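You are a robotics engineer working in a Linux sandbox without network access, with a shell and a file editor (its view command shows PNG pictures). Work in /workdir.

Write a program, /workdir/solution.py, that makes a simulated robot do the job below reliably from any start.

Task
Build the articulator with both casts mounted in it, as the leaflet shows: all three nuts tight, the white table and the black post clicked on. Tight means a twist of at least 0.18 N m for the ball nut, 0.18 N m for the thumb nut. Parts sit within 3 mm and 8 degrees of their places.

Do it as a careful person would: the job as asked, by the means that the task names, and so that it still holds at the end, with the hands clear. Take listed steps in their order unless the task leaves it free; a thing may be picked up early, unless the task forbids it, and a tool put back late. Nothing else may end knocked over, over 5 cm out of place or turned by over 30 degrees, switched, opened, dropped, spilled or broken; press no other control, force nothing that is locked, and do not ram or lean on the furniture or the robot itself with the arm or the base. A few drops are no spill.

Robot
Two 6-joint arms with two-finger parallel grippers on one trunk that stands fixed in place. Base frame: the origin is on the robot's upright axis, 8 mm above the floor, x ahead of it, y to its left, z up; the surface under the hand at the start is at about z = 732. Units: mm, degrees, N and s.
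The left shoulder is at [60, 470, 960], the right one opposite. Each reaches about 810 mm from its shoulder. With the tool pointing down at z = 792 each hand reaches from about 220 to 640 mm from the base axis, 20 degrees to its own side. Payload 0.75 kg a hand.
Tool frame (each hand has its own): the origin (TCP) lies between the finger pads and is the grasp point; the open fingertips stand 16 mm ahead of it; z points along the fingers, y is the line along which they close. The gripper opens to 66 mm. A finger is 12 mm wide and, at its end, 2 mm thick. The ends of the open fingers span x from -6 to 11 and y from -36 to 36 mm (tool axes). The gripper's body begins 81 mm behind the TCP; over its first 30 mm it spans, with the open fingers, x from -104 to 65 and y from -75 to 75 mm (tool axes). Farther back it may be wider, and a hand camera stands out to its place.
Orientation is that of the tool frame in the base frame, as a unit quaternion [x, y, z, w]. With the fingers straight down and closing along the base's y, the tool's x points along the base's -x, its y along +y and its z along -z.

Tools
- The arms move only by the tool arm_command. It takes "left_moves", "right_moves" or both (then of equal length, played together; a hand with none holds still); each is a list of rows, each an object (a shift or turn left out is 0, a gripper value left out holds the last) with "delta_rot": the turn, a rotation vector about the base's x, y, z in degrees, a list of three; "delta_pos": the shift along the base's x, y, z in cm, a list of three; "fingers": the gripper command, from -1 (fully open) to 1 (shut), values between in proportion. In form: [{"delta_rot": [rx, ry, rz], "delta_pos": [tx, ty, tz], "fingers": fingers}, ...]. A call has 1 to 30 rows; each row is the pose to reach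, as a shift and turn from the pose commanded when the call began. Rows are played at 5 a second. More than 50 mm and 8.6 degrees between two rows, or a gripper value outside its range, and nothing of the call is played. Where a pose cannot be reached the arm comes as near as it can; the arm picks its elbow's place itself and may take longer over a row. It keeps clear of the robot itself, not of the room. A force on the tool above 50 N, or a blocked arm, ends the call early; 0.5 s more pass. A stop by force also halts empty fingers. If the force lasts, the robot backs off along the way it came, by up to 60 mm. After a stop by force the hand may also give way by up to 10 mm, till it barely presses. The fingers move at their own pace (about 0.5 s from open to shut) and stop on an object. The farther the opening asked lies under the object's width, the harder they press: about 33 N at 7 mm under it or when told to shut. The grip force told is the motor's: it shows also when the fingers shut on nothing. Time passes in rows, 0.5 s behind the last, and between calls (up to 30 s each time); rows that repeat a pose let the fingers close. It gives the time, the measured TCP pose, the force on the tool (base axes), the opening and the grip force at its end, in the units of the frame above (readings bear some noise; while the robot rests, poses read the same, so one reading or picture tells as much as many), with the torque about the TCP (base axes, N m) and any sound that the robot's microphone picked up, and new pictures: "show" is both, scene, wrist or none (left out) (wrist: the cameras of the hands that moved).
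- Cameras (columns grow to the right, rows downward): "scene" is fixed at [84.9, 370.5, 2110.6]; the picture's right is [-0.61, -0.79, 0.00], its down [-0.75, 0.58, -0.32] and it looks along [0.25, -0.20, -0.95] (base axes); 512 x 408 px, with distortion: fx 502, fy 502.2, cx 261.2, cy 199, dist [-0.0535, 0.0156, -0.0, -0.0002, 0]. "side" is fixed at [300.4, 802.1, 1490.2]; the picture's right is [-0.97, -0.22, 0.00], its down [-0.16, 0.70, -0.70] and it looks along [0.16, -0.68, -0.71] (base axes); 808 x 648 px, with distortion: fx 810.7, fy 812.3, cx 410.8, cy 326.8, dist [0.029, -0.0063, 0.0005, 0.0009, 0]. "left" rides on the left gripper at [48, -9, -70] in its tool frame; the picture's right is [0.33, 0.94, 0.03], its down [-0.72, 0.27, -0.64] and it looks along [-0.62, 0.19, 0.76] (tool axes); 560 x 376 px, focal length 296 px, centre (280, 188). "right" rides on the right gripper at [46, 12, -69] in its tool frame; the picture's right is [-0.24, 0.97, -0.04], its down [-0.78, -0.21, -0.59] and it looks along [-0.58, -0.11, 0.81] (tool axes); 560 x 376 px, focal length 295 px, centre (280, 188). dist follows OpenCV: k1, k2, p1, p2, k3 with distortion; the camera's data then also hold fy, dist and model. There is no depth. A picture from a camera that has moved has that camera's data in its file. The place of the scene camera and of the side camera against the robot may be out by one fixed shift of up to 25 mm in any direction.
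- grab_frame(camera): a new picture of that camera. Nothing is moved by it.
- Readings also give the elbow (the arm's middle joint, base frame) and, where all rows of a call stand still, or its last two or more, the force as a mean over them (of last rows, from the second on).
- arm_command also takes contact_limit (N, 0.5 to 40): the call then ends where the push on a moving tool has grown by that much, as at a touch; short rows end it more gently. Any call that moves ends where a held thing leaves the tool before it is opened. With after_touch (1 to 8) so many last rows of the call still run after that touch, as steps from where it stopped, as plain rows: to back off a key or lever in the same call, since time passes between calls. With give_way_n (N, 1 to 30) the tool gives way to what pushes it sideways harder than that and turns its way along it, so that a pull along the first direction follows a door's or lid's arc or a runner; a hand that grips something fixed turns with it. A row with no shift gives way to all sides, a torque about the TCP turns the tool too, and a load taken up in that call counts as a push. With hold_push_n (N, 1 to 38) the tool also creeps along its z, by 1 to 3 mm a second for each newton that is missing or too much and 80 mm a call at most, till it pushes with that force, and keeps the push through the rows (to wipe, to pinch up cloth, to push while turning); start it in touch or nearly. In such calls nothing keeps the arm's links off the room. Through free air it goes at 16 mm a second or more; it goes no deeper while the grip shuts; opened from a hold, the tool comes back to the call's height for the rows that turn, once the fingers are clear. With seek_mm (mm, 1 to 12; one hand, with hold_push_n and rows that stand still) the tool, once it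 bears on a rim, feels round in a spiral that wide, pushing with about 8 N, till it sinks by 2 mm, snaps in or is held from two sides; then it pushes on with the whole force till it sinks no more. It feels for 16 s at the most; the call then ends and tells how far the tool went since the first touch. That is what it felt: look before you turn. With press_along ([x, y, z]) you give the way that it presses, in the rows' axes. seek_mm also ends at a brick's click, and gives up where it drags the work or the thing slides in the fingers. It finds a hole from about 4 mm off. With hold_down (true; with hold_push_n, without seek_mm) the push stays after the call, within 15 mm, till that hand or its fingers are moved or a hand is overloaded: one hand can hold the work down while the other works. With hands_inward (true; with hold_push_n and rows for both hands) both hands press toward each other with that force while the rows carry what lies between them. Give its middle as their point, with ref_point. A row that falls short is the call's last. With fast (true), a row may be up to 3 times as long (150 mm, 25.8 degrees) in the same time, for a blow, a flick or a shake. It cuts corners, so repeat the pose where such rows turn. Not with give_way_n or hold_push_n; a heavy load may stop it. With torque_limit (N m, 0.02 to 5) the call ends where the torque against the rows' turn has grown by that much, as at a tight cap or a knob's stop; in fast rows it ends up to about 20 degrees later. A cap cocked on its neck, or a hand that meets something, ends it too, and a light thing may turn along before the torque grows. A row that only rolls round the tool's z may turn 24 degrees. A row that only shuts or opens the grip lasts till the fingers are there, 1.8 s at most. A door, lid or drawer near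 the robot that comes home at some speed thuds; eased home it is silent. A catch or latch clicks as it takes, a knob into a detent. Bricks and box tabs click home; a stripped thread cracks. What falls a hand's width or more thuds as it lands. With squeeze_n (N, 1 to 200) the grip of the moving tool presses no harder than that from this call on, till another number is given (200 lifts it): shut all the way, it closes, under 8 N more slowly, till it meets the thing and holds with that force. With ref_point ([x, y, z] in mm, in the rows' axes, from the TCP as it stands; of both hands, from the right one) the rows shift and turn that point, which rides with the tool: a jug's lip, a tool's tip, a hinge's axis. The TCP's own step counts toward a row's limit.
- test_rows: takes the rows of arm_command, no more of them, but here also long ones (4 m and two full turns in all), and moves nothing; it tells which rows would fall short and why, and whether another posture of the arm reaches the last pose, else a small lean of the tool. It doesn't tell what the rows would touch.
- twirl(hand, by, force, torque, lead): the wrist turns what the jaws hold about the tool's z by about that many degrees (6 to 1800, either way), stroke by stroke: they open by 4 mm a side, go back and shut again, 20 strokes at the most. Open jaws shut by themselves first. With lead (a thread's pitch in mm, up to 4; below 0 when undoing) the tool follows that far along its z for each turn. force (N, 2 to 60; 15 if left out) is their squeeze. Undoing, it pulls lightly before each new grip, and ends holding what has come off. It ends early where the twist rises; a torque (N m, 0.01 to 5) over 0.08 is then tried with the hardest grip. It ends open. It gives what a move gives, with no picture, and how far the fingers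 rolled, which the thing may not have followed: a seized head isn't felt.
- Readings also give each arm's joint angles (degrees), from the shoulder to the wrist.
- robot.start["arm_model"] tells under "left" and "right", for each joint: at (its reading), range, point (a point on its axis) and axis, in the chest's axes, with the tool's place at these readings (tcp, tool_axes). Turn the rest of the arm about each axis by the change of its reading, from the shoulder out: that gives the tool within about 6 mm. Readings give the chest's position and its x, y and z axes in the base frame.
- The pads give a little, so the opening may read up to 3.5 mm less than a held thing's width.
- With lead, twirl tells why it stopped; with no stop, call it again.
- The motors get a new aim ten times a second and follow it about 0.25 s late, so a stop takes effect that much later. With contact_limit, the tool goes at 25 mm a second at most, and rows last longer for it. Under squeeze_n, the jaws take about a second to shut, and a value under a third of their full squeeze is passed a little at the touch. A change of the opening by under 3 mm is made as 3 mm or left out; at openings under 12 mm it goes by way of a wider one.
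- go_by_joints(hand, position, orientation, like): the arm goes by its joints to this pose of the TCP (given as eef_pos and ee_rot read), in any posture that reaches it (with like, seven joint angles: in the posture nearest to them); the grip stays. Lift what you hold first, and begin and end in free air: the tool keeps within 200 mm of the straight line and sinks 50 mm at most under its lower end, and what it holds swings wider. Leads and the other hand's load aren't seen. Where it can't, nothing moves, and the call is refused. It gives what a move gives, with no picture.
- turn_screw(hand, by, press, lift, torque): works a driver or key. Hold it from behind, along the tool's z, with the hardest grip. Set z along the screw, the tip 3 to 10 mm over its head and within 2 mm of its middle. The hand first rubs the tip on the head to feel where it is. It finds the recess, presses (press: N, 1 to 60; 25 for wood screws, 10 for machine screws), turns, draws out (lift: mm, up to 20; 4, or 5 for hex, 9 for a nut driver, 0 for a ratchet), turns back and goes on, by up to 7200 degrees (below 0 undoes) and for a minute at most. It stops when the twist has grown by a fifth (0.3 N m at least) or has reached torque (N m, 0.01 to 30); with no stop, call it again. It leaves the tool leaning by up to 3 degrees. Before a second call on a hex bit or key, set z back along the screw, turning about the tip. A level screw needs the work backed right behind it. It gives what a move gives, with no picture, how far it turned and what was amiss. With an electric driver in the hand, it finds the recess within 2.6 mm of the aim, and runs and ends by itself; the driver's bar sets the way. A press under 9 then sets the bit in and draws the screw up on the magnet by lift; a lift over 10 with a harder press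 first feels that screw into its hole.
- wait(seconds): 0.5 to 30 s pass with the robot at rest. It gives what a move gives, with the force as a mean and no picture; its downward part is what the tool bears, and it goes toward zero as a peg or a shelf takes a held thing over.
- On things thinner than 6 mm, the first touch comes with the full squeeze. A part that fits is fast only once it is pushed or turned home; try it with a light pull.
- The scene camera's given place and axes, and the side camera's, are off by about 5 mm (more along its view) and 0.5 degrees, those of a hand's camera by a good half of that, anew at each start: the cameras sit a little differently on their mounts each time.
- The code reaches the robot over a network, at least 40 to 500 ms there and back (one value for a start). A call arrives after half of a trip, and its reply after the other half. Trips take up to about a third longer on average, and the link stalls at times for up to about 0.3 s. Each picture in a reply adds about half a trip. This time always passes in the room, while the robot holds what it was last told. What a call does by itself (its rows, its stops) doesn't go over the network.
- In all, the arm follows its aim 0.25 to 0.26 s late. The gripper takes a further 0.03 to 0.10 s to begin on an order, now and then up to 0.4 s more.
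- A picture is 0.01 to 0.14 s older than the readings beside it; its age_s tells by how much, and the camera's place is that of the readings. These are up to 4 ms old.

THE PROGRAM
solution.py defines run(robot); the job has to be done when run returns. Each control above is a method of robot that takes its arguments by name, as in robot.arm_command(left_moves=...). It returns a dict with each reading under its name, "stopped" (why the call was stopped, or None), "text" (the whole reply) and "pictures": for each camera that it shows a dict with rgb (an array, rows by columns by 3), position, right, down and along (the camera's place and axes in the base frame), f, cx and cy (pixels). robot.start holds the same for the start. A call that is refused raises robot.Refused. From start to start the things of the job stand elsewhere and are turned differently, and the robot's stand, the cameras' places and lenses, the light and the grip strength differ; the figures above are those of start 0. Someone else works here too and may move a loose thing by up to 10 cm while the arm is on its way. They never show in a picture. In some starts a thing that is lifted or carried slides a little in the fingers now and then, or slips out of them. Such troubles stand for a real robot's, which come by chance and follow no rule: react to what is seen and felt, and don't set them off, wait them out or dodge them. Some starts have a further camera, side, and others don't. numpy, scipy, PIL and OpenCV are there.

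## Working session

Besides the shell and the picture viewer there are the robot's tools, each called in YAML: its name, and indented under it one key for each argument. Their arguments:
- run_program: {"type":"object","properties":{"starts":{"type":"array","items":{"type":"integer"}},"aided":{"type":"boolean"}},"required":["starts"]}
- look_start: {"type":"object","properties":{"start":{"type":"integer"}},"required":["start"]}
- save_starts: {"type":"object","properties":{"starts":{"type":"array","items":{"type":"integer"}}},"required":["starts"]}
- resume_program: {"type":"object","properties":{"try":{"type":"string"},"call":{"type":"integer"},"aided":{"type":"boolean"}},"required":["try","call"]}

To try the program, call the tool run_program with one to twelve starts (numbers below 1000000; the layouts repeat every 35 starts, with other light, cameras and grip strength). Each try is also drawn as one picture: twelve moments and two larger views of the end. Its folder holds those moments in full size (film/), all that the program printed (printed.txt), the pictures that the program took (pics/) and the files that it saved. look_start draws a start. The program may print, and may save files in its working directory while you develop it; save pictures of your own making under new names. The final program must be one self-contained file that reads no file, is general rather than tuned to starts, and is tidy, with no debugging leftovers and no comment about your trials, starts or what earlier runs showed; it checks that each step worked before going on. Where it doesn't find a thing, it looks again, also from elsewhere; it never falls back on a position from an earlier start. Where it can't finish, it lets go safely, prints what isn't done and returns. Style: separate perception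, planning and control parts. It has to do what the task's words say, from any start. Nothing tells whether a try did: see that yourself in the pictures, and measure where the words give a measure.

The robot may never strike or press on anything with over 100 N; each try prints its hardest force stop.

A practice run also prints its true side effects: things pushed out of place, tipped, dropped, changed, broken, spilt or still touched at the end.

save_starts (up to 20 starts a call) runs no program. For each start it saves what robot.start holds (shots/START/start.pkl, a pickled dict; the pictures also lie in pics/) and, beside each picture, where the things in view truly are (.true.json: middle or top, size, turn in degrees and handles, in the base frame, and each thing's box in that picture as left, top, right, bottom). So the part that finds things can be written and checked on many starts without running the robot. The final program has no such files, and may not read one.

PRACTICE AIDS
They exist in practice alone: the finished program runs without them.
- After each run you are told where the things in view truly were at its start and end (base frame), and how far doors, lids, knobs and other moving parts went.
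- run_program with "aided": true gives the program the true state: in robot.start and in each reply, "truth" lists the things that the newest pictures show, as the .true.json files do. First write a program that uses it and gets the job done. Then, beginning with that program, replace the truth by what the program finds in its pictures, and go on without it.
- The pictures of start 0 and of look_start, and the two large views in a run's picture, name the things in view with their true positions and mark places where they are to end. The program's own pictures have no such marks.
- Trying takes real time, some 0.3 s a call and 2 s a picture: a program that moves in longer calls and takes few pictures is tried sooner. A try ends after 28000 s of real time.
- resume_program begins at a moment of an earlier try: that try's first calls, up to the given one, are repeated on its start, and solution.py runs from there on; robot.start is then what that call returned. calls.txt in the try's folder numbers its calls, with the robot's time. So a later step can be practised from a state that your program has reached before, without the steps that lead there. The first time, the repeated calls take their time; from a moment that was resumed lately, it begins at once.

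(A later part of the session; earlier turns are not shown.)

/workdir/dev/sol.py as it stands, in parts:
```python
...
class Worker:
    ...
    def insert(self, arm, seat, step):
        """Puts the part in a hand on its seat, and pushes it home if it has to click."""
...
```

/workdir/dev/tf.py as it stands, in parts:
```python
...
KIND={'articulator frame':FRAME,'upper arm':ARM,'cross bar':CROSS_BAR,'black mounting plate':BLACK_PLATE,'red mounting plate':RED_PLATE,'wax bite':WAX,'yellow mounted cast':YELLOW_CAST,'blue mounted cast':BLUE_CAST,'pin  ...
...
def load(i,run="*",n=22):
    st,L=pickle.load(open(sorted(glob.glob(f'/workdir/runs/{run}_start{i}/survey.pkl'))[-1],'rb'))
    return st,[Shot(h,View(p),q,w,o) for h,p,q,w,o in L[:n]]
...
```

```bash
cd /workdir && cat src/9_skills.py
```

```text
class Worker:
    """Looks, grips, sets down, presses and screws with the two arms."""

    # x, y, z, yaw and lean of the left tool for a look over its half of the bench
    SURVEY = ((240, 40, 1010, -30, -15), (360, 160, 1060, 90, -30), (440, 120, 1060, 60, -30), (480, 280, 1060, 90, -30),
              (480, 320, 1010, 30, -30), (520, 280, 1010, -90, -15), (520, 320, 1010, -60, -15), (520, 360, 1060, -90, -30),
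              (240, 400, 1010, -90, -30), (320, 400, 1060, 0, -30))
    PARKING = (300, 480, 1010, 0, 0)
    CLICK_FORCES = (12, 22, 30, 36)
    PECKS = ((0, 0), (0, 0), (2, 0), (-2, 0), (0, 1.5), (0, -1.5))  # where a part is tried, along the tool's x and y
    BRACE_FORCE = 20
    TIGHT = 0.31  # N m as the wrist reads it, with its friction of up to 0.07

    def __init__(self, robot):
        self.world = World(robot.start)
        self.belief, self.frame = self.world.belief, self.world.part(FRAME)
        self.finder, self.planner = Finder(self.world), None
        self.arms = {side: Arm(robot, hand) for side, hand in self.world.hands.items()}
        for side, arm in self.arms.items():
            arm.partner = self.arms[OTHER[side]]

    # ---- Moving about ----

    @staticmethod
    def posture(arm, x, y, z, yaw, lean):
        mirror = np.sign(SHOULDER[arm.side][1])
        return pose(pointing_down(mirror * yaw, lean), (x, mirror * y, z))

    def park(self, arm, solids=()):
        goal = self.posture(arm, *self.PARKING)
        if np.linalg.norm(arm.miss(goal, FINGERTIP)) > 50:
            arm.follow(self.planner.flight(arm.side, arm.tool, goal, solids) if self.planner else [arm.joints_for(goal)])

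    def fly(self, arm, goal, opening=None, solids=()):
        """Takes a hand through the air. The other one makes room, unless it is among the solids to avoid."""
        if not solids:
            self.park(arm.partner)
        arm.follow(self.planner.flight(arm.side, arm.tool, goal, solids), rest=3, opening=opening, show="wrist")

    # ---- Looking ----

    def tour(self, aside=0):
        """Shots of the whole bench."""
        shots = []
        for side, order in (("left", 1), ("right", -1)):
            arm = self.arms[side]
            if self.world.load(side):
                continue
            self.park(arm.partner)
            if self.planner:
                self.park(arm)
            for x, y, z, yaw, lean in self.SURVEY[::order]:
                arm.follow([arm.joints_for(self.posture(arm, x - abs(aside), y, z, yaw + aside, lean))], rest=3, show="wrist")
                shots.append(arm.shot())
        return shots

    def survey(self):
        shots = [arm.shot() for arm in self.arms.values()]
        for aside in (0, 20, -20):
            fresh = self.tour(aside)
            shots += fresh
            if not aside:
                for shot in shots:
                    self.world.see_fingers(shot)
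                self.finder.learn_bench_colour(shots)
            self.finder.find_kit(shots)
            missing = [part.kind.name for part in self.world.kit if not part.parent]
            if not missing:
                self.planner = Planner(self.world, BenchMap(self.finder, shots))
                return
        raise Trouble("not found: " + ", ".join(missing))

    def search(self, part):
        """Finds a part that is not where it was believed to be: first around that place, then all over the bench."""
        spot, shots = part.place()[:3, 3] * (1, 1, 0) + self.world.bench_height * UP, []
        for side, tool in self.planner.viewpoints(spot, (290, 350, 420)):
            self.fly(self.arms[side], tool, FULL_OPENING)
            shots.append(self.arms[side].shot())
        if not self.finder.find_again(part, shots, np.clip(spot[:2] + [[-150], [150]], *WORK_AREA)):
            if not self.finder.find_again(part, shots + self.tour(), WORK_AREA):
                raise Trouble(f"the {part.kind.name} is nowhere to be seen")

    def look(self, arm, part):
        if part is self.world.load(arm.side):
            deviations, about = self.world.leeway(part)
            self.belief.loosen(part, 0.08 * deviations, about)
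        return self.world.watch(arm.shot(), part)

    def look_at_work(self, arm):
        """Follows the frame, the parts on it and the part in the hand. Tells whether the work is still there."""
        shot = arm.shot()
        if self.world.load(arm.side):
            self.look(arm, self.world.load(arm.side))
        evidence = self.world.watch(shot, self.frame)
        return evidence + sum(self.world.see(shot, part) for part in self.world.riders(self.frame)) >= 0

    # ---- Taking and putting ----

    def pick(self, arm, part, grasp):
        """Takes a part and lifts it clear."""
        def goal(back=0.0):
            return part.place() @ grasp.tool @ shift(z=-back)

        planned, lift = goal(), HOLDS[part.kind].lift
        if part.parent is self.frame:
            lift = 20 + next(step.entry for step in STEPS if step.kind is part.kind)
        self.fly(arm, goal(55), grasp.opening)
        for back in (18, 0):
            if self.look(arm, part) < 0:
                self.search(part)
                if np.abs(to_twist(invert(planned) @ goal()) / spread(8, 12)).max() > 1:
                    raise Trouble(f"the {part.kind.name} has been moved")
                self.fly(arm, goal(55), grasp.opening)
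                self.look(arm, part)
            if back:
                arm.move(goal(back), 12, show="wrist")
        arm.settle(goal(18), FINGERTIP, (grasp.opening - grasp.width) / 6, 3)
        arm.move(goal(), 5)
        arm.settle(goal(), FINGERTIP, 0.8, 3)
        self.close_on(arm, part, grasp)
        if part is self.frame:
            arm.move(shift(z=3) @ self.planner.drag(arm.side, part.place()) @ arm.tool, 5, free=False)
        arm.lift(lift, HOLDS[part.kind].pace)
        self.look(arm, part)

    def close_on(self, arm, part, grasp):
        arm.grip(0, squeeze_n=HOLDS[part.kind].squeeze)
        if not -6 < arm.opening - grasp.width < 5:
            raise Trouble(f"the fingers did not close on the {part.kind.name}")
        self.belief.hand_over(part, arm.hand.tool)
        pads = grasp.tool @ pose(None, FINGERTIP)
        self.belief.loosen(part, spread((0.6, 1.5, 0.3), (0.7, 0.7, 2.0)), pads)
        self.belief.assume(arm.hand.tool, part, invert(grasp.tool), spread((9, 0.4, 9), 30), pads)

    def lower(self, arm, place, entry, look, allowance=np.inf):
        """Lowers the part in a hand to a place, which is asked for anew after each look. Tells if it got down."""
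        part = self.world.load(arm.side)

        def goal(height):
            return shift(z=height) @ place() @ invert(part.local)

        def sink(height):
            arm.move(goal(height - 2.5), 3 if height > entry - 25 else 7, free=False)
            if height:
                self.look(arm, part)
            miss = arm.miss(goal(height), part.local[:3, 3])
            return arm.clicked or miss[2] < allowance and np.linalg.norm(miss[:2]) < allowance + 3

        arm.move(goal(entry + 4), 10, show="wrist")
        look(arm)
        arm.settle(goal(entry + 3), part.local[:3, 3], 0.5)
        for height in sorted({max(entry - 9, 0), 0}, reverse=True):
            down = sink(height)
            if not down and part.kind is not PIN:
                arm.wiggle(part.local[:3, 3])
                down = sink(height)
            if not down:
                arm.move(shift(z=goal(entry + 4)[2, 3] - arm.tool[2, 3]) @ arm.tool, 6, free=False)
                return False
        return True

    def let_go(self, arm, parent):
        """Opens the hand and draws it back."""
        part = self.world.load(arm.side)
        arm.relax()
        self.belief.hand_over(part, parent)
        arm.grip(min(arm.opening + 12, FULL_OPENING), squeeze_n=200)
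        arm.follow(arm.line(arm.tool @ shift(z=-24), 6) + [arm.joints_for(arm.tool @ shift(z=-back)) for back in (38, 55)],
                   show="wrist")

    def put_down(self, arm, place=None):
        """Stands or lays the part in a hand on the bench, at the given place if it can go there as it is held."""
        part = self.world.load(arm.side)
        for _ in range(3):
            if place is None or not self.planner.fits(arm.side, place):
                place = self.planner.put_away(arm.side)
            if place is None:
                raise Trouble(f"there is no room to put the {part.kind.name} down")
            self.fly(arm, shift(z=35) @ place @ invert(part.local))
            self.look(arm, part)
            if self.planner.fits(arm.side, place):
                break
        self.lower(arm, lambda: place, 3, lambda _: self.look(arm, part))
        self.let_go(arm, self.world.bench)
        deviations, about = self.world.leeway(part)
        self.belief.restart(part, self.world.bench, invert(self.world.bench.place()) @ place, 0.3 * deviations, about)
        if self.look(arm, part) <= 0:
            self.search(part)

    def hover(self, arm, goal):
        """Takes a hand to a pose high over the work, and makes sure that the work is still below."""
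        for _ in range(3):
            self.fly(arm, goal())
            if self.look_at_work(arm):
                return
            self.search(self.frame)
        raise Trouble("the frame does not show clearly")

    def insert(self, arm, seat, step):
        """Puts the part in a hand on its seat, and pushes it home if it has to click."""
        part = self.world.load(arm.side)
        self.hover(arm, lambda: shift(z=step.entry + 35) @ seat() @ invert(part.local))
        if not self.planner.fits(arm.side, seat()):
            raise Trouble(f"the {part.kind.name} cannot be put in as it is held")
        try:
            self.peck(arm, seat, step)
            if step.fastening:
                self.push_home(arm, part.local[:3, 3], self.CLICK_FORCES[:-1])
        except Trouble:
            if not arm.clicked:
                raise
        part.clicked_on = arm.clicked and step.fastening == "click"
        self.leave_on(arm, seat())

    def peck(self, arm, seat, step):
        """Lowers the part in a hand till it goes in, a little aside each further time."""
        for attempt, aside in enumerate(self.PECKS):
            aside = shift(*arm.tool[:2, :2] @ aside)
            allowance = min(2.2 + 0.5 * attempt, 3.7) + 2 * bool(step.fastening)
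            if self.lower(arm, lambda: aside @ seat(), step.entry, self.look_at_work, allowance):
                return
        raise Trouble(f"the {step.kind.name} does not go in")

    def leave_on(self, arm, seat):
        part = self.world.load(arm.side)
        self.let_go(arm, self.frame)
        self.belief.restart(part, self.frame, invert(self.frame.place()) @ seat, spread(0.5, (0.5, 0.5, 1.2)))

    # ---- Pressing and screwing ----

    def push_home(self, arm, point, forces):
        """Pushes harder and harder till a click is heard."""
        height = arm.tool[2, 3]
        for force in forces:
            if arm.clicked or arm.tool[2, 3] < height - 7 or not arm.press(force, point):
                break

    def poke(self, part):
        """Pushes a part that stands on its stud home with the fingertips. Returns the arm that did."""
        top = carry(self.world.sized(part.place()), part.shape.height * UP)
        _, side, tool = self.planner.poke(SHOULDER, top, Obstacles(self.planner.bench, self.planner.layout(part)), 4.0)
        if not side:
            raise Trouble(f"no hand can push the {part.kind.name} home")
        arm = self.arms[side]
        try:
            self.touch(arm, invert(self.frame.place()) @ tool)
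            self.push_home(arm, FINGERTIP, self.CLICK_FORCES)
        finally:
            part.clicked_on = arm.clicked
        self.withdraw(arm)
        return arm

    def touch(self, arm, tool, solids=()):
        """Sets the shut fingertips on the work. The tool's pose is given in the frame's axes."""
        self.fly(arm, self.frame.place() @ tool @ shift(z=-60), 0, solids)
        self.look_at_work(arm)
        arm.move(shift(z=5) @ self.frame.place() @ tool, 12, show="wrist")
        self.look_at_work(arm)
        arm.settle(shift(z=4) @ self.frame.place() @ tool, FINGERTIP, 0.8, 3)
        arm.move(shift(z=-3) @ self.frame.place() @ tool, 3, free=False)

    def withdraw(self, arm):
        arm.relax()
        arm.move(shift(z=6) @ arm.tool, 3, rest=0)
        arm.move(arm.tool @ shift(z=-55), 12, show="wrist")

    def screw(self, arm, nut, seat, step):
        """Runs a nut down its thread and tightens it. For a ball nut the other hand holds the frame down."""
        helper = arm.partner if step.kind is BALL_NUT else None
        self.hover(arm, lambda: arm.upright_at(seat()[:3, 3] + (step.entry + 32) * UP, -STROKE))
        sweep = self.planner.sweep(arm.side, seat())
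        try:
            if helper:
                tool = self.planner.brace(arm.side, self.frame.place(), seat(), self.planner.layout(nut))[2]
                if tool is None:
                    raise Trouble("no hand can hold the frame")
                self.touch(helper, invert(self.frame.place()) @ tool, sweep)
                helper.press(self.BRACE_FORCE)
            if self.world.load(arm.side):
                self.look_at_work(arm)
                if angle_between(nut.place()[:3, 2], UP) > 6:
                    raise Trouble(f"the {nut.kind.name} sits askew in the fingers")
                turn = pose(rot_z(heading((invert(seat()) @ nut.place())[:3, 0])))
                self.lower(arm, lambda: shift(z=step.entry - 1) @ seat() @ turn, 1, self.look_at_work)
            self.run_down(arm, helper, nut, seat, step)
        finally:
            if helper:
                self.withdraw(helper)
                self.park(helper, sweep)

    def run_down(self, arm, helper, nut, seat, step):
        """Turns a nut stroke by stroke till it is tight, and lets go of it."""
        height, twists = nut.place()[2, 3] - seat()[2, 3], []
        try:
            for stroke in range(int(step.entry) + 8):
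                if stroke or not self.world.load(arm.side):
                    height = self.regrip(arm, nut, seat, height)
                roll, pad = arm.joints[5], NUT_PAD if stroke else nut.local[:3, 3]
                push = 0 if helper or height > 2 else 8
                free = arm.spin(arm.joints, np.arange(8, STROKE - roll, 8), push, pad, torque_limit=0.05)
                if not free or arm.twist > 0.18:
                    twists.append(self.tighten(arm, helper, pad))
                height = max(0.0, height - THREAD_PITCH * (arm.joints[5] - roll) / 360)
                if twists and twists[-1] > self.TIGHT or sum(twist > self.TIGHT - 0.09 for twist in twists) > 2:
                    return
            raise Trouble(f"the {nut.kind.name} does not get tight")
        finally:
            if self.world.load(arm.side):
                self.leave_on(arm, shift(z=height) @ seat())

    def regrip(self, arm, nut, seat, height):
        """Lets go of a nut, rolls back and takes it again. Returns its height over its seat."""
        hold = HOLDS[nut.kind]
        width = self.world.scale * hold.lines[0][0]
        self.belief.restart(nut, self.frame, invert(self.frame.place()) @ shift(z=height) @ seat(), spread((0.5, 0.5, 0.6), 0.3))
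        arm.relax()
        arm.grip(width + 11)
        arm.move(shift(z=8) @ arm.tool, 4, rest=0)
        arm.follow([arm.joints_for(arm.upright_at(nut.place()[:3, 3] + (hold.tips + 10) * UP, -STROKE))],
                   rest=3, fast=True, show="wrist")
        self.look_at_work(arm)
        if self.look(arm, nut) < -0.02:
            nut.lose()
            raise Trouble(f"the {nut.kind.name} has come off")
        goal = arm.upright_at(nut.place()[:3, 3] + max(hold.tips, 3.0 - height) * UP, -STROKE)
        arm.move(goal, 4)
        arm.settle(goal, NUT_PAD, 0.6, 4)
        self.close_on(arm, nut, Grasp(invert(nut.place()) @ goal, width, 0))
        return nut.place()[2, 3] - seat()[2, 3]

    def tighten(self, arm, helper, pad):
        """Turns on in small steps till the twist is high enough or the fingers slip. Returns the highest twist."""
        if helper:
            helper.press(self.BRACE_FORCE)
        start, opening, twist = arm.joints, arm.opening, 0.0
        for angle in np.arange(5, min(50, JOINT_STOPS[1, 5] - start[5]), 4):
            if twist > self.TIGHT or arm.opening < max(opening - 3, 15):
                break
            arm.spin(start, [angle] * 2, 0 if helper else 15, pad)
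            twist = max(twist, arm.twist)
        return twist

    # ---- After trouble ----

    def recover(self):
        """Frees the hands and raises them. What one of them still holds is put on the bench."""
        for arm in self.arms.values():
            part = self.world.load(arm.side)
            if part and arm.opening < 4:
                part.lose()
            if self.world.load(arm.side):
                arm.move(shift(z=self.planner.way_out(part)) @ arm.tool, 6, free=False)
                self.put_down(arm)
            elif carry(arm.tool, FINGERTIP)[2] < self.world.bench_height + 160:
                arm.relax()
                arm.grip(min(arm.opening + 12, FULL_OPENING))
                self.withdraw(arm)

    def clear_hands(self):
        self.recover()
        for arm in self.arms.values():
            self.park(arm)


# ======================================================================================
# The job
# ======================================================================================

class Job:
    ATTEMPTS = 7

    def __init__(self, robot):
        self.worker = Worker(robot)
        self.world, self.frame = self.worker.world, self.worker.frame
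        self.mounted = []

    @property
    def steps_left(self):
        return STEPS[len(self.mounted):]

    def seat(self, step):
        """Where a step's part has to go, lined up with the part that takes it."""
        seat = self.worker.planner.seat(step, self.frame.place())
        if step.guide is not FRAME:
            own = next(other for other in STEPS if other.kind is step.guide)
            seat[:2, 3] = carry(self.world.sized(self.world.part(step.guide).place()), np.subtract(step.seat, own.seat))[:2]
        return seat

    def fetch(self, part, place, sides=SHOULDER, step=None):
        """Takes a part so that it can be put at a place, by way of the bench if need be. Returns that last leg."""
        worker = self.worker
        if not part.parent:
            worker.search(part)
        for _ in range(4):
            leg = worker.planner.next_leg(part, place, sides, step)[0]
            if not leg.side:
                break
            worker.pick(worker.arms[leg.side], part, leg.grasp)
            if leg.place is place:
                return leg
            worker.put_down(worker.arms[leg.side], leg.place @ leg.twin)
        raise Trouble(f"no hand can bring the {part.kind.name} to its place")

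    def place_frame(self):
        if not self.frame.known:
            self.worker.search(self.frame)
        site = self.worker.planner.site(self.steps_left)
        if site is not None:
            self.worker.put_down(self.worker.arms[self.fetch(self.frame, site).side], site)

    def mount(self, part, step):
        """Does one step of the leaflet, or what is left of it after a setback."""
        worker, planner = self.worker, self.worker.planner
        if not self.frame.known:
            worker.search(self.frame)
        started = bool(step.fastening) and part.parent is self.frame and np.linalg.norm(self.misfit(part, step)[:2]) < 3
        if step.fastening == "screw":
            sides = planner.screwing_sides(step, self.frame.place(), planner.layout(part))
            if not sides:
                raise Trouble(f"no hand can turn the {part.kind.name} where the frame stands")
            arm = worker.arms[min(sides, key=sides.get) if started else self.fetch(part, self.seat(step), sides, step).side]
            worker.screw(arm, part, lambda: self.seat(step), step)
            self.check(arm, part, step)
        elif not started:
            leg = self.fetch(part, self.seat(step), step=step)
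            worker.insert(worker.arms[leg.side], lambda: self.seat(step) @ leg.twin, step)
            self.check(worker.arms[leg.side], part, step)
        if step.fastening == "click" and not part.clicked_on:
            self.check(worker.poke(part), part, step)
            if not part.clicked_on:
                raise Trouble(f"the {part.kind.name} has not clicked")

    def misfit(self, part, step):
        """How far a part's middle is from its place along the frame's axes, and by how much it is turned."""
        miss, centre = invert(self.worker.planner.seat(step, np.eye(4))) @ part.local, self.world.scale * part.shape.centre
        yaw = heading(miss[:3, 0])
        return (*(carry(miss, centre) - rot_z(yaw * (part.kind.period < 360)) @ centre),
                wrap(yaw, part.kind.period) if part.kind.period else 0.0, angle_between(miss[:3, 2], UP))

    def check(self, arm, part, step):
        """Makes sure by sight that a part sits on its seat. In doubt, it looks from elsewhere too."""
        worker, before = self.worker, self.world.belief.snapshot()
        for side, tool in [(arm.side, None)] + worker.planner.viewpoints(part.place()[:3, 3], (190, 230, 280))[:2]:
            self.world.belief.restore(before)
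            if tool is not None:
                worker.fly(worker.arms[side], tool, FULL_OPENING)
            if not worker.look_at_work(worker.arms[side]):
                worker.search(self.frame)
                before = self.world.belief.snapshot()
            evidence, misfit = worker.look(worker.arms[side], part), self.misfit(part, step)
            distance = np.linalg.norm(misfit[:2] if step.fastening == "click" else misfit[:3])
            if part.clicked_on or evidence > 0 and distance < 2.8 and np.linalg.norm(misfit[3:]) < 6.5:
                return
        if evidence < 0:
            part.lose()
        raise Trouble(f"the {part.kind.name} does not sit right")

    def persist(self, action, *arguments):
        """Tries an action till it comes off, and brings the hands to order after each failure."""
        for attempt in range(self.ATTEMPTS):
            try:
                if self.worker.planner:
                    self.worker.planner.whim = 8.0 * max(0, attempt - 1)
                if attempt:
                    self.worker.recover()
                return action(*arguments)
            except Trouble as trouble:
                print(f"Setback: {trouble}.")
        raise Trouble("too many setbacks in one step")

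    def build(self):
        if not self.worker.planner:
            self.persist(self.worker.survey)
        if not self.mounted:
            self.persist(self.place_frame)
        for step in self.steps_left:
            loose = [part for part in self.world.kit if part.kind is step.kind and part not in self.mounted]
            part = min(loose, key=lambda part: np.linalg.norm((part.place() - self.seat(step))[:3, 3]))
            self.persist(self.mount, part, step)
            self.mounted.append(part)


def run(robot):
    job = Job(robot)
    try:
        job.build()
        print("The articulator is built.")
    except Trouble as trouble:
        print(f"Giving up: {trouble}. Not done: {', '.join(step.kind.name for step in job.steps_left)}.")
    try:
        job.persist(job.worker.clear_hands)
    except Trouble:
        print("Not done: the hands are not clear.")
```

```bash
cd /workdir && cat dev/hx.py && cat dev/stub.py && cat build.sh && cat lg && cat dev/ed.py && df -h /workdir | tail -1 && ls
```

```text
"""dev harness: logging, pickling, resume"""
import sol,pickle,copyreg,time,os,traceback,glob
from sol import *
from PIL import Image
np.set_printoptions(precision=1,suppress=True,linewidth=250)
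KIND={'articulator frame':FRAME,'upper arm':ARM,'cross bar':CROSS_BAR,'black mounting plate':BLACK_PLATE,'red mounting plate':RED_PLATE,'wax bite':WAX,'yellow mounted cast':YELLOW_CAST,'blue mounted cast':BLUE_CAST,'pin table':TABLE,'thumb nut':THUMB_NUT,'ball nut':BALL_NUT,'column':COLUMN,'prop post':POST,'incisal pin':PIN}
def kind_of(n): return next(k for k in KIT if k.name==n)
def shape_of(n): return kind_of(n).shape
sol.kind_of=kind_of; sol.shape_of=shape_of; kind_of.__module__=shape_of.__module__='sol'
copyreg.pickle(Kind,lambda k:(kind_of,(k.name,))); copyreg.pickle(Shape,lambda s:(shape_of,(next(k.name for k in KIT if k.shape is s),)))
class S: n=0; job=None; depth=0; pic=0; truth=[]; shots=[]
def log(*a): print(f'{S.n:4d}'+' '*S.depth,*a,file=open('log.txt','a'))
def f(v): return '('+' '.join(f'{x:.1f}' for x in v)+')'
def extra(r):
    t=r['text'].split('chest axes')[-1].strip().split('\n')[1:]
    return ' | '.join(l for l in t if l.strip() and not l.startswith(('stopped','stops so far')) and 'mean force' not in l and '.png' not in l and not l.startswith(('pictures','truth')))[:300]
class Rob:
    def __init__(s,r): s.r=r; s.start=r.start; s.Refused=r.Refused
    def arm_command(s,**kw):
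        r=s.r.arm_command(**kw); S.n+=1
        if r.get('pictures') and 'truth' in r: S.truth=r['truth']
        e=extra(r)
        if r['stopped'] or e: log('!!',r['stopped'] or '',e)
        return r
def state(p):
    W=S.job.world; F=W.part(FRAME); P=p.place(); c=carry(W.sized(P),p.shape.centre)
    o=f'bel {f(c)} y{heading(P[:3,0]):.0f} t{angle_between(P[:3,2],UP):.1f}'
    T=[t for t in S.truth if KIND.get(t['name']) is p.kind]
    if T:
        t=min(T,key=lambda t:np.linalg.norm(t['centre']-c)); o+=f" | true-bel {f(t['centre']-c)} y{t['yaw']:.0f} t{t.get('tilt',0):.0f}"
        tf=[t for t in S.truth if KIND.get(t['name']) is FRAME]
        if tf and p.parent is F:
            tf=tf[0]; o+=' inframe '+f((rot_z(tf['yaw']).T@(np.array(t['centre'])-tf['centre'])+(0,0,tf['size'][2]/2-t['size'][2]/2))/W.scale+(F.shape.centre-p.shape.centre)*(1,1,0))
    if p.parent is F: o+=' loc '+f(p.local[:3,3]/W.scale)
    return o
def overlay(arm,parts,tag):
    W=S.job.world; sh=arm.shot(); im=cv2.resize((255*(arm.reply['pictures'][arm.side]['rgb']/255.)**.7).astype(np.uint8),None,fx=2,fy=2,interpolation=cv2.INTER_CUBIC)
    for p in parts:
        c=Contour(sh.view,p.shape,W.belief.relation(arm.hand.camera,p)[0],W.scale,W.screens(arm.hand,p))
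        for u in np.round(c.pixels*2+.5).astype(int): im[u[1]:u[1]+2,u[0]:u[0]+2]=(255,0,255)
    Image.fromarray(im).save(f'o{S.n:04d}_{tag}.jpg',quality=88)
def wrap_(cls,name,after=None,before=None,indent=False):
    fn=getattr(cls,name)
    def g(self,*a,**k):
        if before: before(self,*a,**k)
        S.depth+=indent
        try: r=fn(self,*a,**k)
        except Trouble as e:
            if not hasattr(e,'told'): e.told=1; log('TROUBLE',e)
            raise
        finally: S.depth-=indent
        if after: after(self,r,*a,**k)
        return r
    setattr(cls,name,g)
def dump(tag):
    j=S.job; A=j.worker.arms.values(); r=next(iter(A)).robot
    for a in A: a.robot=None
    pickle.dump(j,open(f's{S.n}.pkl','wb'))
    for a in A: a.robot=r
    log('DUMP',tag,'t',max(a.reply['time_s'] for a in A),'real',round(time.time()-S.t0))
def ft(a): return f"F{f(a.reply[a.side+'_ft_force'])} T{a.reply[a.side+'_torque'][2]} w{a.opening} tip{f(carry(a.tool,FINGERTIP))}"
def tool(T): return f'lean {np.degrees(np.arctan2(-T[2,0],-T[2,2])):.0f} tilt {np.degrees(np.arcsin(T[2,1])):.0f}'
def install():
    for n in ('search','put_down','hover','insert','push_home','touch','screw','recover','let_go','tighten','tour','poke'):
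        if hasattr(Worker,n): wrap_(Worker,n,before=lambda s,*a,n=n,**k:log(n),indent=True)
    wrap_(Worker,'pick',before=lambda s,a,p,g:log('pick',a.side,p.kind.name,tool(p.place()@g.tool),'q',a.hand.joints_for(p.place()@g.tool).round()),indent=True)
    wrap_(Worker,'look',lambda s,r,a,p,*_,**k:(log(f'look {p.kind.name} {r:.2f}',state(p)),overlay(a,[p],p.kind.name.split()[0])))
    def law(s,r,a,*_,**k):
        p=s.world.load(a.side); log('work',r,state(s.frame),*(['\n'+' '*(9+S.depth),state(p)] if p else [])); overlay(a,[s.frame]+[q for q in s.world.parts if q is p or q.parent is s.frame],'work')
    wrap_(Worker,'look_at_work',law)
    def rec(W,sh,p):
        a=S.job.worker.arms[sh.side]; pickle.dump((W,(a.side,a.reply['pictures'][a.side],a.joints,a.ways,a.opening),W.kit.index(p),S.truth),open(f'w{S.n:04d}_{W.kit.index(p)}.pkl','wb'))
    wrap_(World,'watch',before=rec)
    def fa(F,p,shots,area): pickle.dump((F,p,[(s.side,s.view.raw,s.joints,s.ways,s.opening) for s in shots],area,S.truth),open(f'f{S.n:04d}.pkl','wb'))
    wrap_(Finder,'find_again',lambda F,r,p,*_:log('found',r,state(p)),fa); wrap_(View,'__init__',lambda v,r,p:setattr(v,'raw',p))
    wrap_(Arm,'wiggle',lambda a,r,p:log('wiggled',ft(a)),lambda a,p:log('wiggle',ft(a)))
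    wrap_(Worker,'lower',lambda s,r,a,pl,*_,**k:log('lower',r,f(s.world.load(a.side).place()[:3,3]-pl()[:3,3]),tool(a.tool),ft(a)))
    wrap_(Worker,'close_on',lambda s,r,a,p,g:log('shut',round(g.width,1),ft(a)))
    wrap_(Arm,'settle',lambda a,r,g,p,*_,**k:log('settle',f(a.miss(g,p))))
    wrap_(Arm,'press',lambda a,r,F,*_,**k:log('press',a.side,F,ft(a)))
    wrap_(Arm,'spin',lambda a,r,*_,**k:log('spin',r,round(a.joints[5]),ft(a)))
    wrap_(Arm,'play',lambda a,r,*_,**k:print(S.n,int(a.side=='left'),int(r),*np.round([*a.aim,*a.joints,*a.reply[a.side+'_ft_force'],*a.reply[a.side+'_torque'],a.burden,a.reply['time_s']],2),file=open('aims.txt','a')))
    wrap_(Arm,'learn',before=lambda a,lag,w:log('ASTRAY',a.side,lag,a.learnt_lead(w),a.joints.round()) if np.linalg.norm(to_twist(invert(forward(a.side,a.joints))@forward(a.side,a.joints+lag+a.learnt_lead(w)))/a.ASTRAY)>1 else 0)
    wrap_(Arm,'lift',lambda a,r,*_:log('burden',round(a.burden,1),ft(a) if a.pace<.3 else ''))
    wrap_(Job,'mount',before=lambda j,p,st:dump('== '+st.kind.name))
    wrap_(Job,'place_frame',before=lambda j:dump('== frame'))
    wrap_(Arm,'shot',lambda a,r:S.shots.append((a.side,a.reply['pictures'][a.side],a.joints,a.ways,a.opening)) if not S.job.worker.planner else 0)
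    def sv(s,r): pickle.dump((S.start,S.shots),open('survey.pkl','wb')); S.shots=[]; __import__('ctypes').CDLL(None).malloc_trim(0); log('scale',round(s.world.scale,3),'bench',round(s.world.bench_height,1),*[a.hand.arm.errors[:6] for a in s.arms.values()])
    wrap_(Worker,'survey',sv)
def main(robot,steps=99):
    S.t0=time.time(); install(); R=Rob(robot); S.start=robot.start; init=Job.__init__
    def make(j,r):
        S.job=j
        if robot.start['time_s']>1:
            fn=open('/workdir/dev/resume.txt').read().strip(); S.n=int(os.path.basename(fn)[1:-4]); vars(j).update(vars(pickle.load(open(fn,'rb'))))
            for a in j.worker.arms.values(): a.robot=r
        else: init(j,r)
    Job.__init__=make
    def stop(j,p,st):
        if len(j.mounted)>=steps or os.path.exists('/workdir/STOP'): raise KeyboardInterrupt
    wrap_(Job,'mount',before=stop)
    try: sol.run(R); log('END',len(S.job.mounted),'real',round(time.time()-S.t0))
    except KeyboardInterrupt: dump('stop')
    except Exception: log('CRASH',traceback.format_exc()[-1200:]); print('CRASH')
    if S.shots: pickle.dump((S.start,S.shots),open('survey.pkl','wb'))
import sys; sys.path.insert(0,'/workdir/dev')
import hx
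def run(robot):
    hx.Job.ATTEMPTS=4
    hx.main(robot)
#!/bin/bash
cd /workdir && cat src/[0-9]*.py > dev/sol.py && python -c "import ast;ast.parse(open('dev/sol.py').read())"
#!/bin/bash
# lg RUN_START from to [grep -v pattern]
d=$(ls -d /workdir/runs/*$1 | tail -1)
awk -v a=${2:-0} -v b=${3:-9999} '/^ *[0-9]+ /{n=$1} n>=a&&n<=b' $d/log.txt | grep -v "${4:-zzzz}" | sed 's/  */ /g; s/true-bel/d/; s/-0\.0/0/g; s/\.0\([ )]\)/\1/g' | cut -c1-${W:-170}
def sub(fn,*pairs):
    fn='/workdir/src/'+fn if '/' not in fn else fn
    s=open(fn).read()
    for a,b in pairs:
        assert s.count(a)==1,(fn,a,s.count(a)); s=s.replace(a,b)
    open(fn,'w').write(s)
def between(fn,a,b,new):
    fn='/workdir/src/'+fn; s=open(fn).read(); i=s.index(a); j=s.index(b,i+1) if b else len(s); open(fn,'w').write(s[:i]+new+s[j:])
/dev/vda        252G   11G   71G  14% /
build.sh
dev
lg
pics
runs
shots
solution.py
src
start0
view
```

```bash
cd /workdir && cat dev/trace.py && cat dev/vw.py && cat dev/tf.py && cat dev/show.py && export OPENBLAS_NUM_THREADS=1 && python - <<'E'
import sys; sys.path.insert(0,'dev')
import hx,pickle,glob
for d in ['035_start49','035_start46']:
    fs=sorted(glob.glob(f'runs/{d}/f0*.pkl')); print(fs)
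    F,p,shots,area,T=pickle.load(open(fs[-1],'rb'))
    print([t for t in T if hx.KIND.get(t['name']) is p.kind], len(shots))
    F,p,shots,area,T=pickle.load(open(fs[0],'rb'))
    print([t for t in T if hx.KIND.get(t['name']) is p.kind], len(shots))
E
grep -h "left the tool" runs/0[2-3]*/log.txt | wc -l; grep -l "left the tool" runs/0[2-3]*/log.txt; ls -d runs/03*
```

```text
"""trace.py run name: true moves of a thing"""
from tf import *
r=sorted(glob.glob(f'/workdir/runs/*{sys.argv[1]}'))[-1]; seen=[]; lastn=0
for fn in sorted(glob.glob(r+'/w*.pkl')):
    T=pickle.load(open(fn,'rb'))[3]; n=int(fn.split('/w0')[-1][:3])
    for t in T:
        if sys.argv[2] in t['name']:
            if not any(np.linalg.norm(np.subtract(t['centre'],c))<3 for c in seen[-4:]): seen.append(t['centre']); print(lastn,n,t['centre'],t['yaw'],t.get('tilt'))
            lastn=n
from tf import *
from mfit import overlay
ims=[];lab=[]
for a in sys.argv[1:]:
    if 'start' in a: r=sorted(glob.glob(f'/workdir/runs/*{a}'))[-1]; continue
    n,i=(a+':*').split(':')[:2]
    W,raw,idx,T=pickle.load(open(sorted(glob.glob(f'{r}/w{int(n):04d}_{i}.pkl'))[-1],'rb')); sh=Shot(raw[0],View(raw[1]),*raw[2:]); p=W.kit[idx]; e=W.watch(sh,p); h=W.recall(sh)
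    c=Contour(sh.view,p.shape,W.belief.relation(h.camera,p)[0],W.scale,W.screens(h,p)); N=int(common.os.environ.get('N',360))
    if not len(c.pixels): continue
    g,cl=c.measure(1.2); ag=cl/(1+(g/.8)**2)**2; lo,hi=c.pixels.min(0),c.pixels.max(0); k=N/((hi-lo).max()+16); o=N/2-k*(lo+hi)/2
    im=cv2.warpAffine((255*(raw[1]['rgb']/255.)**.7).astype(np.uint8),np.array([[k,0,o[0]],[0,k,o[1]]]),(N,N),flags=cv2.INTER_CUBIC)
    for u,q in zip((c.pixels*k+o).round().astype(int),ag): im[u[1]:u[1]+2,u[0]:u[0]+2]=(0,255,0) if q>.45 else (255,0,255)
    ims.append(im); lab.append(f'{n} {e:.2f}')
save(grid(ims,min(4,len(ims)),1,lab),'a.png')
from sol import *
import common,glob,pickle,time,sys
from common import grid,save
np.set_printoptions(precision=1,suppress=True,linewidth=250)
KIND={'articulator frame':FRAME,'upper arm':ARM,'cross bar':CROSS_BAR,'black mounting plate':BLACK_PLATE,'red mounting plate':RED_PLATE,'wax bite':WAX,'yellow mounted cast':YELLOW_CAST,'blue mounted cast':BLUE_CAST,'pin table':TABLE,'thumb nut':THUMB_NUT,'ball nut':BALL_NUT,'column':COLUMN,'prop post':POST,'incisal pin':PIN}
import copyreg,sol
def kind_of(n): return next(k for k in KIT if k.name==n)
def shape_of(n): return kind_of(n).shape
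sol.kind_of=kind_of; sol.shape_of=shape_of; kind_of.__module__=shape_of.__module__='sol'
copyreg.pickle(Kind,lambda k:(kind_of,(k.name,))); copyreg.pickle(Shape,lambda s:(shape_of,(next(k.name for k in KIT if k.shape is s),)))
STARTS=[2,3,5,7,9,12,19,20,21,25,28,31]
def load(i,run="*",n=22):
    st,L=pickle.load(open(sorted(glob.glob(f'/workdir/runs/{run}_start{i}/survey.pkl'))[-1],'rb'))
    return st,[Shot(h,View(p),q,w,o) for h,p,q,w,o in L[:n]]
def errors(W,T):
    o=[]; A=np.array([carry(W.sized(p.place()),p.shape.centre) for p in W.parts if p.kind is not STAND]); B=np.array([min((t['centre'] for t in T),key=lambda t:np.linalg.norm(t-c)) for c in A]); g=np.linalg.norm(A-B-np.median(A-B,0),axis=1)<8; A,B=A[g],B[g]; R=Rotation.align_vectors(B-B.mean(0),A-A.mean(0))[0].as_matrix(); G=pose(R,B.mean(0)-R@A.mean(0)); o.append(str((A-B).mean(0)))
    for p in W.kit:
        if not p.parent: o.append(f'MISSING {p.kind.name}'); continue
        if p.kind is STAND: continue
        P=G@p.place(); c=carry(W.sized(P),p.shape.centre); t=min((t for t in T if KIND[t['name']] is p.kind),key=lambda t:np.linalg.norm(t['centre']-c))
        d=c-t['centre']; dy=wrap(heading(P[:3,2])-t['yaw']) if p.kind is POST else wrap(heading(P[:3,0])-t['yaw'],p.kind.period) if p.kind.period else 0
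        tl=angle_between(P[:3,2],UP)-t.get('tilt',0)
        if np.linalg.norm(d)>2.5 or abs(dy)>4 or abs(tl)>4: o.append(f'{p.kind.name} {d} {dy:.0f} {tl:.0f}')
    return o
def det(i):
    st,shots=load(i); W=World(st); F=Finder(W)
    for s in shots: W.see_fingers(s)
    F.learn_bench_colour(shots); F.find_kit(shots); return W,F,shots
if __name__=='__main__':
  for i in [int(a) for a in sys.argv[1:]] or STARTS:
    t=time.time(); W,F,shots=det(i); print(i,round(time.time()-t),round(W.scale,3),errors(W,common.truth(i%35)),np.array([getattr(p,'ev',0) for p in W.kit]),flush=True)
def crops(W,shots,c,parts=(),r=45,k=2):
    o=[]
    for s in shots:
        h=W.recall(s); p=carry(invert(h.camera.place()),np.array(c,float)); u=s.view.project(p)
        if p[2]<30 or not s.view.contains(u) or hidden(p[None],h.finger_screens())[0]: continue
        im=cv2.resize(cv2.getRectSubPix(s.view.image.astype(np.uint8),(2*r,2*r),tuple(u)),None,fx=k,fy=k,interpolation=cv2.INTER_CUBIC)
        for q in parts:
            if q.parent:
                for v in ((Contour(s.view,q.shape,W.belief.relation(h.camera,q)[0],W.scale).pixels-u+r)*k).astype(int):
                    if 0<=v.min() and v.max()<2*r*k: im[v[1],v[0]]=(255,0,255)
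        o.append(im)
    return (o+[np.zeros((2*r*k,2*r*k,3),np.uint8)]*8)[:8]
def mapim(W,B):
    im=np.dstack([np.clip(B.heights*1.2+60*(B.heights>0),0,255),B.bare*110,B.bare*0]).astype(np.uint8)
    im[B.footprints({p:p.place() for p in W.parts})>0]=(90,90,255)
    for s in B.solids[3:]: im[B.draw([s.corners])>0]|=np.uint8((0,128,200))
    return im[::-1,::-1].copy()

def fake(i):
    """world from truth, bench map from real survey if there is one"""
    import os
    T=common.truth(i); W=World(common.start(i)); z=np.median([t['centre'][2]-t['size'][2]/2 for t in T if 'plate' in t['name'] or 'cast' in t['name']]); W.bench.local=shift(z=z)
    W.belief.scale=max(next(t for t in T if t['name']=='cross bar')['size'])/129.8
    for t in T:
        k=KIND[t['name']]; p=next(p for p in W.kit if p.kind is k and not p.parent); h=t['centre'][2]-z-(6.7 if k is POST else t['size'][2]/2)
        p.parent=W.bench; p.local=resting(k.shape,rot_z(t['yaw'])@rot_y(90*(k is POST)),np.r_[t['centre'][:2],h*(h>3)],W.scale)
    B=BenchMap.__new__(BenchMap); B.world=W; B.spots=S=level_grid(WORK_AREA,B.STEP); st=common.start(i); V=[]
    for c in ('scene','side'):
        p=st['pictures'][c]; R=np.array([p['right'],p['down'],p['along']]); K=np.array([[p['f'],0,p['cx']],[0,p.get('fy',p['f']),p['cy']],[0,0,1]])
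        pr=lambda X:cv2.projectPoints((X-p['position'])@R.T,np.zeros(3),np.zeros(3),K,np.array(p['dist'],float))[0][:,0]
        import json
        J=json.load(open(glob.glob(f'/workdir/shots/{i}/pics/*{c}.true.json')[0]))['things']; key=[k for k in J[0] if 'box' in k][0]
        d=np.median([np.reshape(t[key],(2,2)).mean(0)-.5-pr(np.array([t['centre']],float))[0] for t in J if key in t],0)
        u=np.float32(pr(S.reshape(-1,3)+(0,0,z+4))+d).reshape(*S.shape[:2],2); v=View(p); im=v.read(v.image,u); ok=v.contains(u)
        b=np.median(colour_of(im[ok&(abs(S[...,0]-450)<130)&(im.max(2)>70)]),0); V.append([v.read(v.tint(n,b),u)*ok for n in (('bench','shade'),('teal',),('white','steel','floor'))])
    bare,teal,paper=np.max(V,0); bare=np.uint8(bare>.5)
    pin=W.part(PIN).local[:3,3]*(1,1,0); sd=W.part(STAND); sd.parent=W.bench
    sd.local=max((pose(rot_z(y),pin-rot_z(y)@(19.3,-71.6,0)) for y in range(-30,31)),key=lambda P:teal[B.footprints({sd:P})>0].mean())
    kn=cv2.dilate(B.footprints({p:p.place() for p in W.parts}),disc(8)); B.solids=[*B.ROBOT,*B.find_leaflet(bare|kn,paper-.5-(bare|kn))]
    per=[p for p in W.parts if p.kind in (WAX,CROSS_BAR,ARM)]; stg=cv2.dilate(B.footprints({p:p.place() for p in W.parts if p not in per}),disc(6))
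    racks=cv2.morphologyEx(cv2.morphologyEx(np.uint8(teal>.5)&~stg,cv2.MORPH_OPEN,disc(1))|B.footprints({p:p.place() for p in per}),cv2.MORPH_CLOSE,disc(3))
    hull=B.draw([np.array([p.place()[:3,3] for p in W.parts if p.place()[0,3]<540])])
    B.bare=cv2.morphologyEx(bare|hull|stg,cv2.MORPH_CLOSE,disc(6))&~racks; B.heights=np.float32(racks*RACK_HEIGHT); B.broad_heights=cv2.dilate(B.heights,disc(7)); return W,B
from common import *
import sys
# show.py run_start n n n [run_start n n]
fs=[]
for a in sys.argv[1:]:
    if not a.isdigit(): d=sorted(glob.glob(f'/workdir/runs/*{a}'))[-1]
    else: fs.append(sorted(glob.glob(f'{d}/o{int(a):04d}*'))[-1])
k=float(os.environ.get('K',.5)); save(grid([np.array(Image.open(f)) for f in fs],min(len(fs),3 if k<=.5 else 2),k,[os.path.basename(f) for f in fs]),'a.png')
['runs/035_start49/f0418.pkl', 'runs/035_start49/f0440.pkl', 'runs/035_start49/f0445.pkl', 'runs/035_start49/f0467.pkl', 'runs/035_start49/f0472.pkl', 'runs/035_start49/f0494.pkl']
[{'name': 'blue mounted cast', 'centre': [648.0, 8.0, 765.0], 'size': [64.0, 47.0, 42.0], 'yaw': -73.0, 'tilt': 76, 'foot_top_z': [724.0, 806.0]}] 23
[{'name': 'blue mounted cast', 'centre': [648.0, 8.0, 765.0], 'size': [64.0, 47.0, 42.0], 'yaw': -73.0, 'tilt': 76, 'foot_top_z': [724.0, 806.0]}] 3
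['runs/035_start46/f0414.pkl', 'runs/035_start46/f0436.pkl', 'runs/035_start46/f0440.pkl', 'runs/035_start46/f0462.pkl', 'runs/035_start46/f0466.pkl', 'runs/035_start46/f0488.pkl']
[{'name': 'red mounting plate', 'centre': [415.0, -65.0, 748.0], 'size': [52.0, 52.0, 28.0], 'yaw': 168.0, 'tilt': 143, 'foot_top_z': [716.0, 781.0]}] 23
[{'name': 'red mounting plate', 'centre': [415.0, -65.0, 748.0], 'size': [52.0, 52.0, 28.0], 'yaw': 168.0, 'tilt': 143, 'foot_top_z': [716.0, 781.0]}] 3
16
runs/026_start43/log.txt
runs/035_start46/log.txt
runs/035_start49/log.txt
runs/035_start91/log.txt
runs/035_start92/log.txt
runs/030_start66
runs/031_start56
runs/031_start66
runs/032_start56
runs/033_start0
runs/034_start72
runs/034_start74
runs/034_start75
runs/034_start77
runs/034_start79
runs/034_start80
runs/034_start81
runs/034_start83
runs/034_start84
runs/034_start86
runs/034_start88
runs/034_start90
runs/035_start101
runs/035_start118
runs/035_start46
runs/035_start49
runs/035_start67
runs/035_start85
runs/035_start91
runs/035_start92
```

```bash
cd /workdir && for r in 026_start43 035_start46 035_start49 035_start91 035_start92; do echo == $r; grep -n -B4 -A1 "left the tool" runs/$r/log.txt | grep -v "TROUBLE\|^--" | cut -c1-190; done; grep -h "thud" runs/03*/log.txt | cut -c1-160
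```

```text
== 026_start43
62-  78  shut 22.0 F(-13.2 4.6 3.7) T0.2 w21.3 tip(582.1 96.5 764.6)
63-  79  look cross bar 0.15 bel (579.6 97.3 789.4) y103 t1.7 | true-bel (-0.6 5.7 1.6) y-76 t2
64-  79 insert
65-  79  hover
66:  80   !! stopped in row 5 (left hand): the held thing left the tool; the commanded pose is now the measured one 
68-  80 recover
454- 435  !!  stops so far: 1, the hardest at 56 N
455- 435  look upper arm 0.19 bel (454.2 112.7 792.1) y173 t2.3 | true-bel (-1.2 4.3 0.9) y174 t2
456- 435 insert
457- 435  hover
458: 436   !! stopped in row 5 (left hand): the held thing left the tool; the commanded pose is now the measured one heard: thud | stops so far: 1, the hardest at 56 N
460- 436 recover
542- 494     !!  stops so far: 1, the hardest at 56 N
543- 495     !!  stops so far: 1, the hardest at 56 N
544- 496     !!  stops so far: 1, the hardest at 56 N
545- 497     !!  stops so far: 1, the hardest at 56 N
546: 498     !! stopped in row 8 (left hand): the held thing left the tool; the commanded pose is now the measured one heard: thud | stops so far: 1, the hardest at 56 N
548- 498 recover
== 035_start46
393- 403  burden 0.0 
394- 403  look red plate 0.32 bel (408.4 -270.6 779.0) y32 t0.1 | true-bel (0.6 2.6 0.0) y-147 t0
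395- 403 insert
396- 403  hover
397: 404   !! stopped in row 10 (right hand): the held thing left the tool; the commanded pose is now the measured one heard: thud
399- 404 recover
== 035_start49
370- 414  burden 1.7 
371- 414  look blue cast 0.13 bel (590.4 66.7 788.3) y121 t1.3 | true-bel (-5.4 -0.7 -1.3) y120 t1
372- 414 insert
373- 414  hover
374: 415   !! stopped in row 8 (left hand): the held thing left the tool; the commanded pose is now the measured one heard: thud
376- 415 recover
== 035_start91
388- 477  burden 2.0 
389- 477  look yellow cast 0.40 bel (497.8 -239.0 774.1) y19 t0.5 | true-bel (-2.8 -2.0 -0.1) y18 t1
390- 477 insert
391- 477  hover
392: 478   !! stopped in row 4 (right hand): the held thing left the tool; the commanded pose is now the measured one 
394- 478 recover
== 035_start92
72-  86  burden 2.0 
73-  86  look cross bar 0.16 bel (547.4 275.9 783.1) y97 t2.3 | true-bel (1.6 1.1 0.9) y-83 t0
74-  86 insert
75-  86  hover
76:  87   !! stopped in row 4 (left hand): the held thing left the tool; the commanded pose is now the measured one 
78-  87 recover
107- 117  look ball nut 0.53 bel (398.9 145.5 750.0) y-1 t0.0 | true-bel (1.1 1.5 -1.0) y-52 t0
108- 117  settle (0.2 0.4 -0.1)
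109- 120  settle (0.4 -0.0 -0.9)
110- 121  shut 25.0 F(5.7 -4.9 0.3) T-0.04 w23.8 tip(399.2 145.2 738.0)
111: 122  !! stopped in row 6 (left hand): the held thing left the tool; the commanded pose is now the measured one 
113- 122 recover
 678   !!  heard: thud, thud
 679   !!  heard: thud, thud
 404   !! stopped in row 10 (right hand): the held thing left the tool; the commanded pose is now the measured one heard: thud
 415   !! stopped in row 8 (left hand): the held thing left the tool; the commanded pose is now the measured one heard: thud
```

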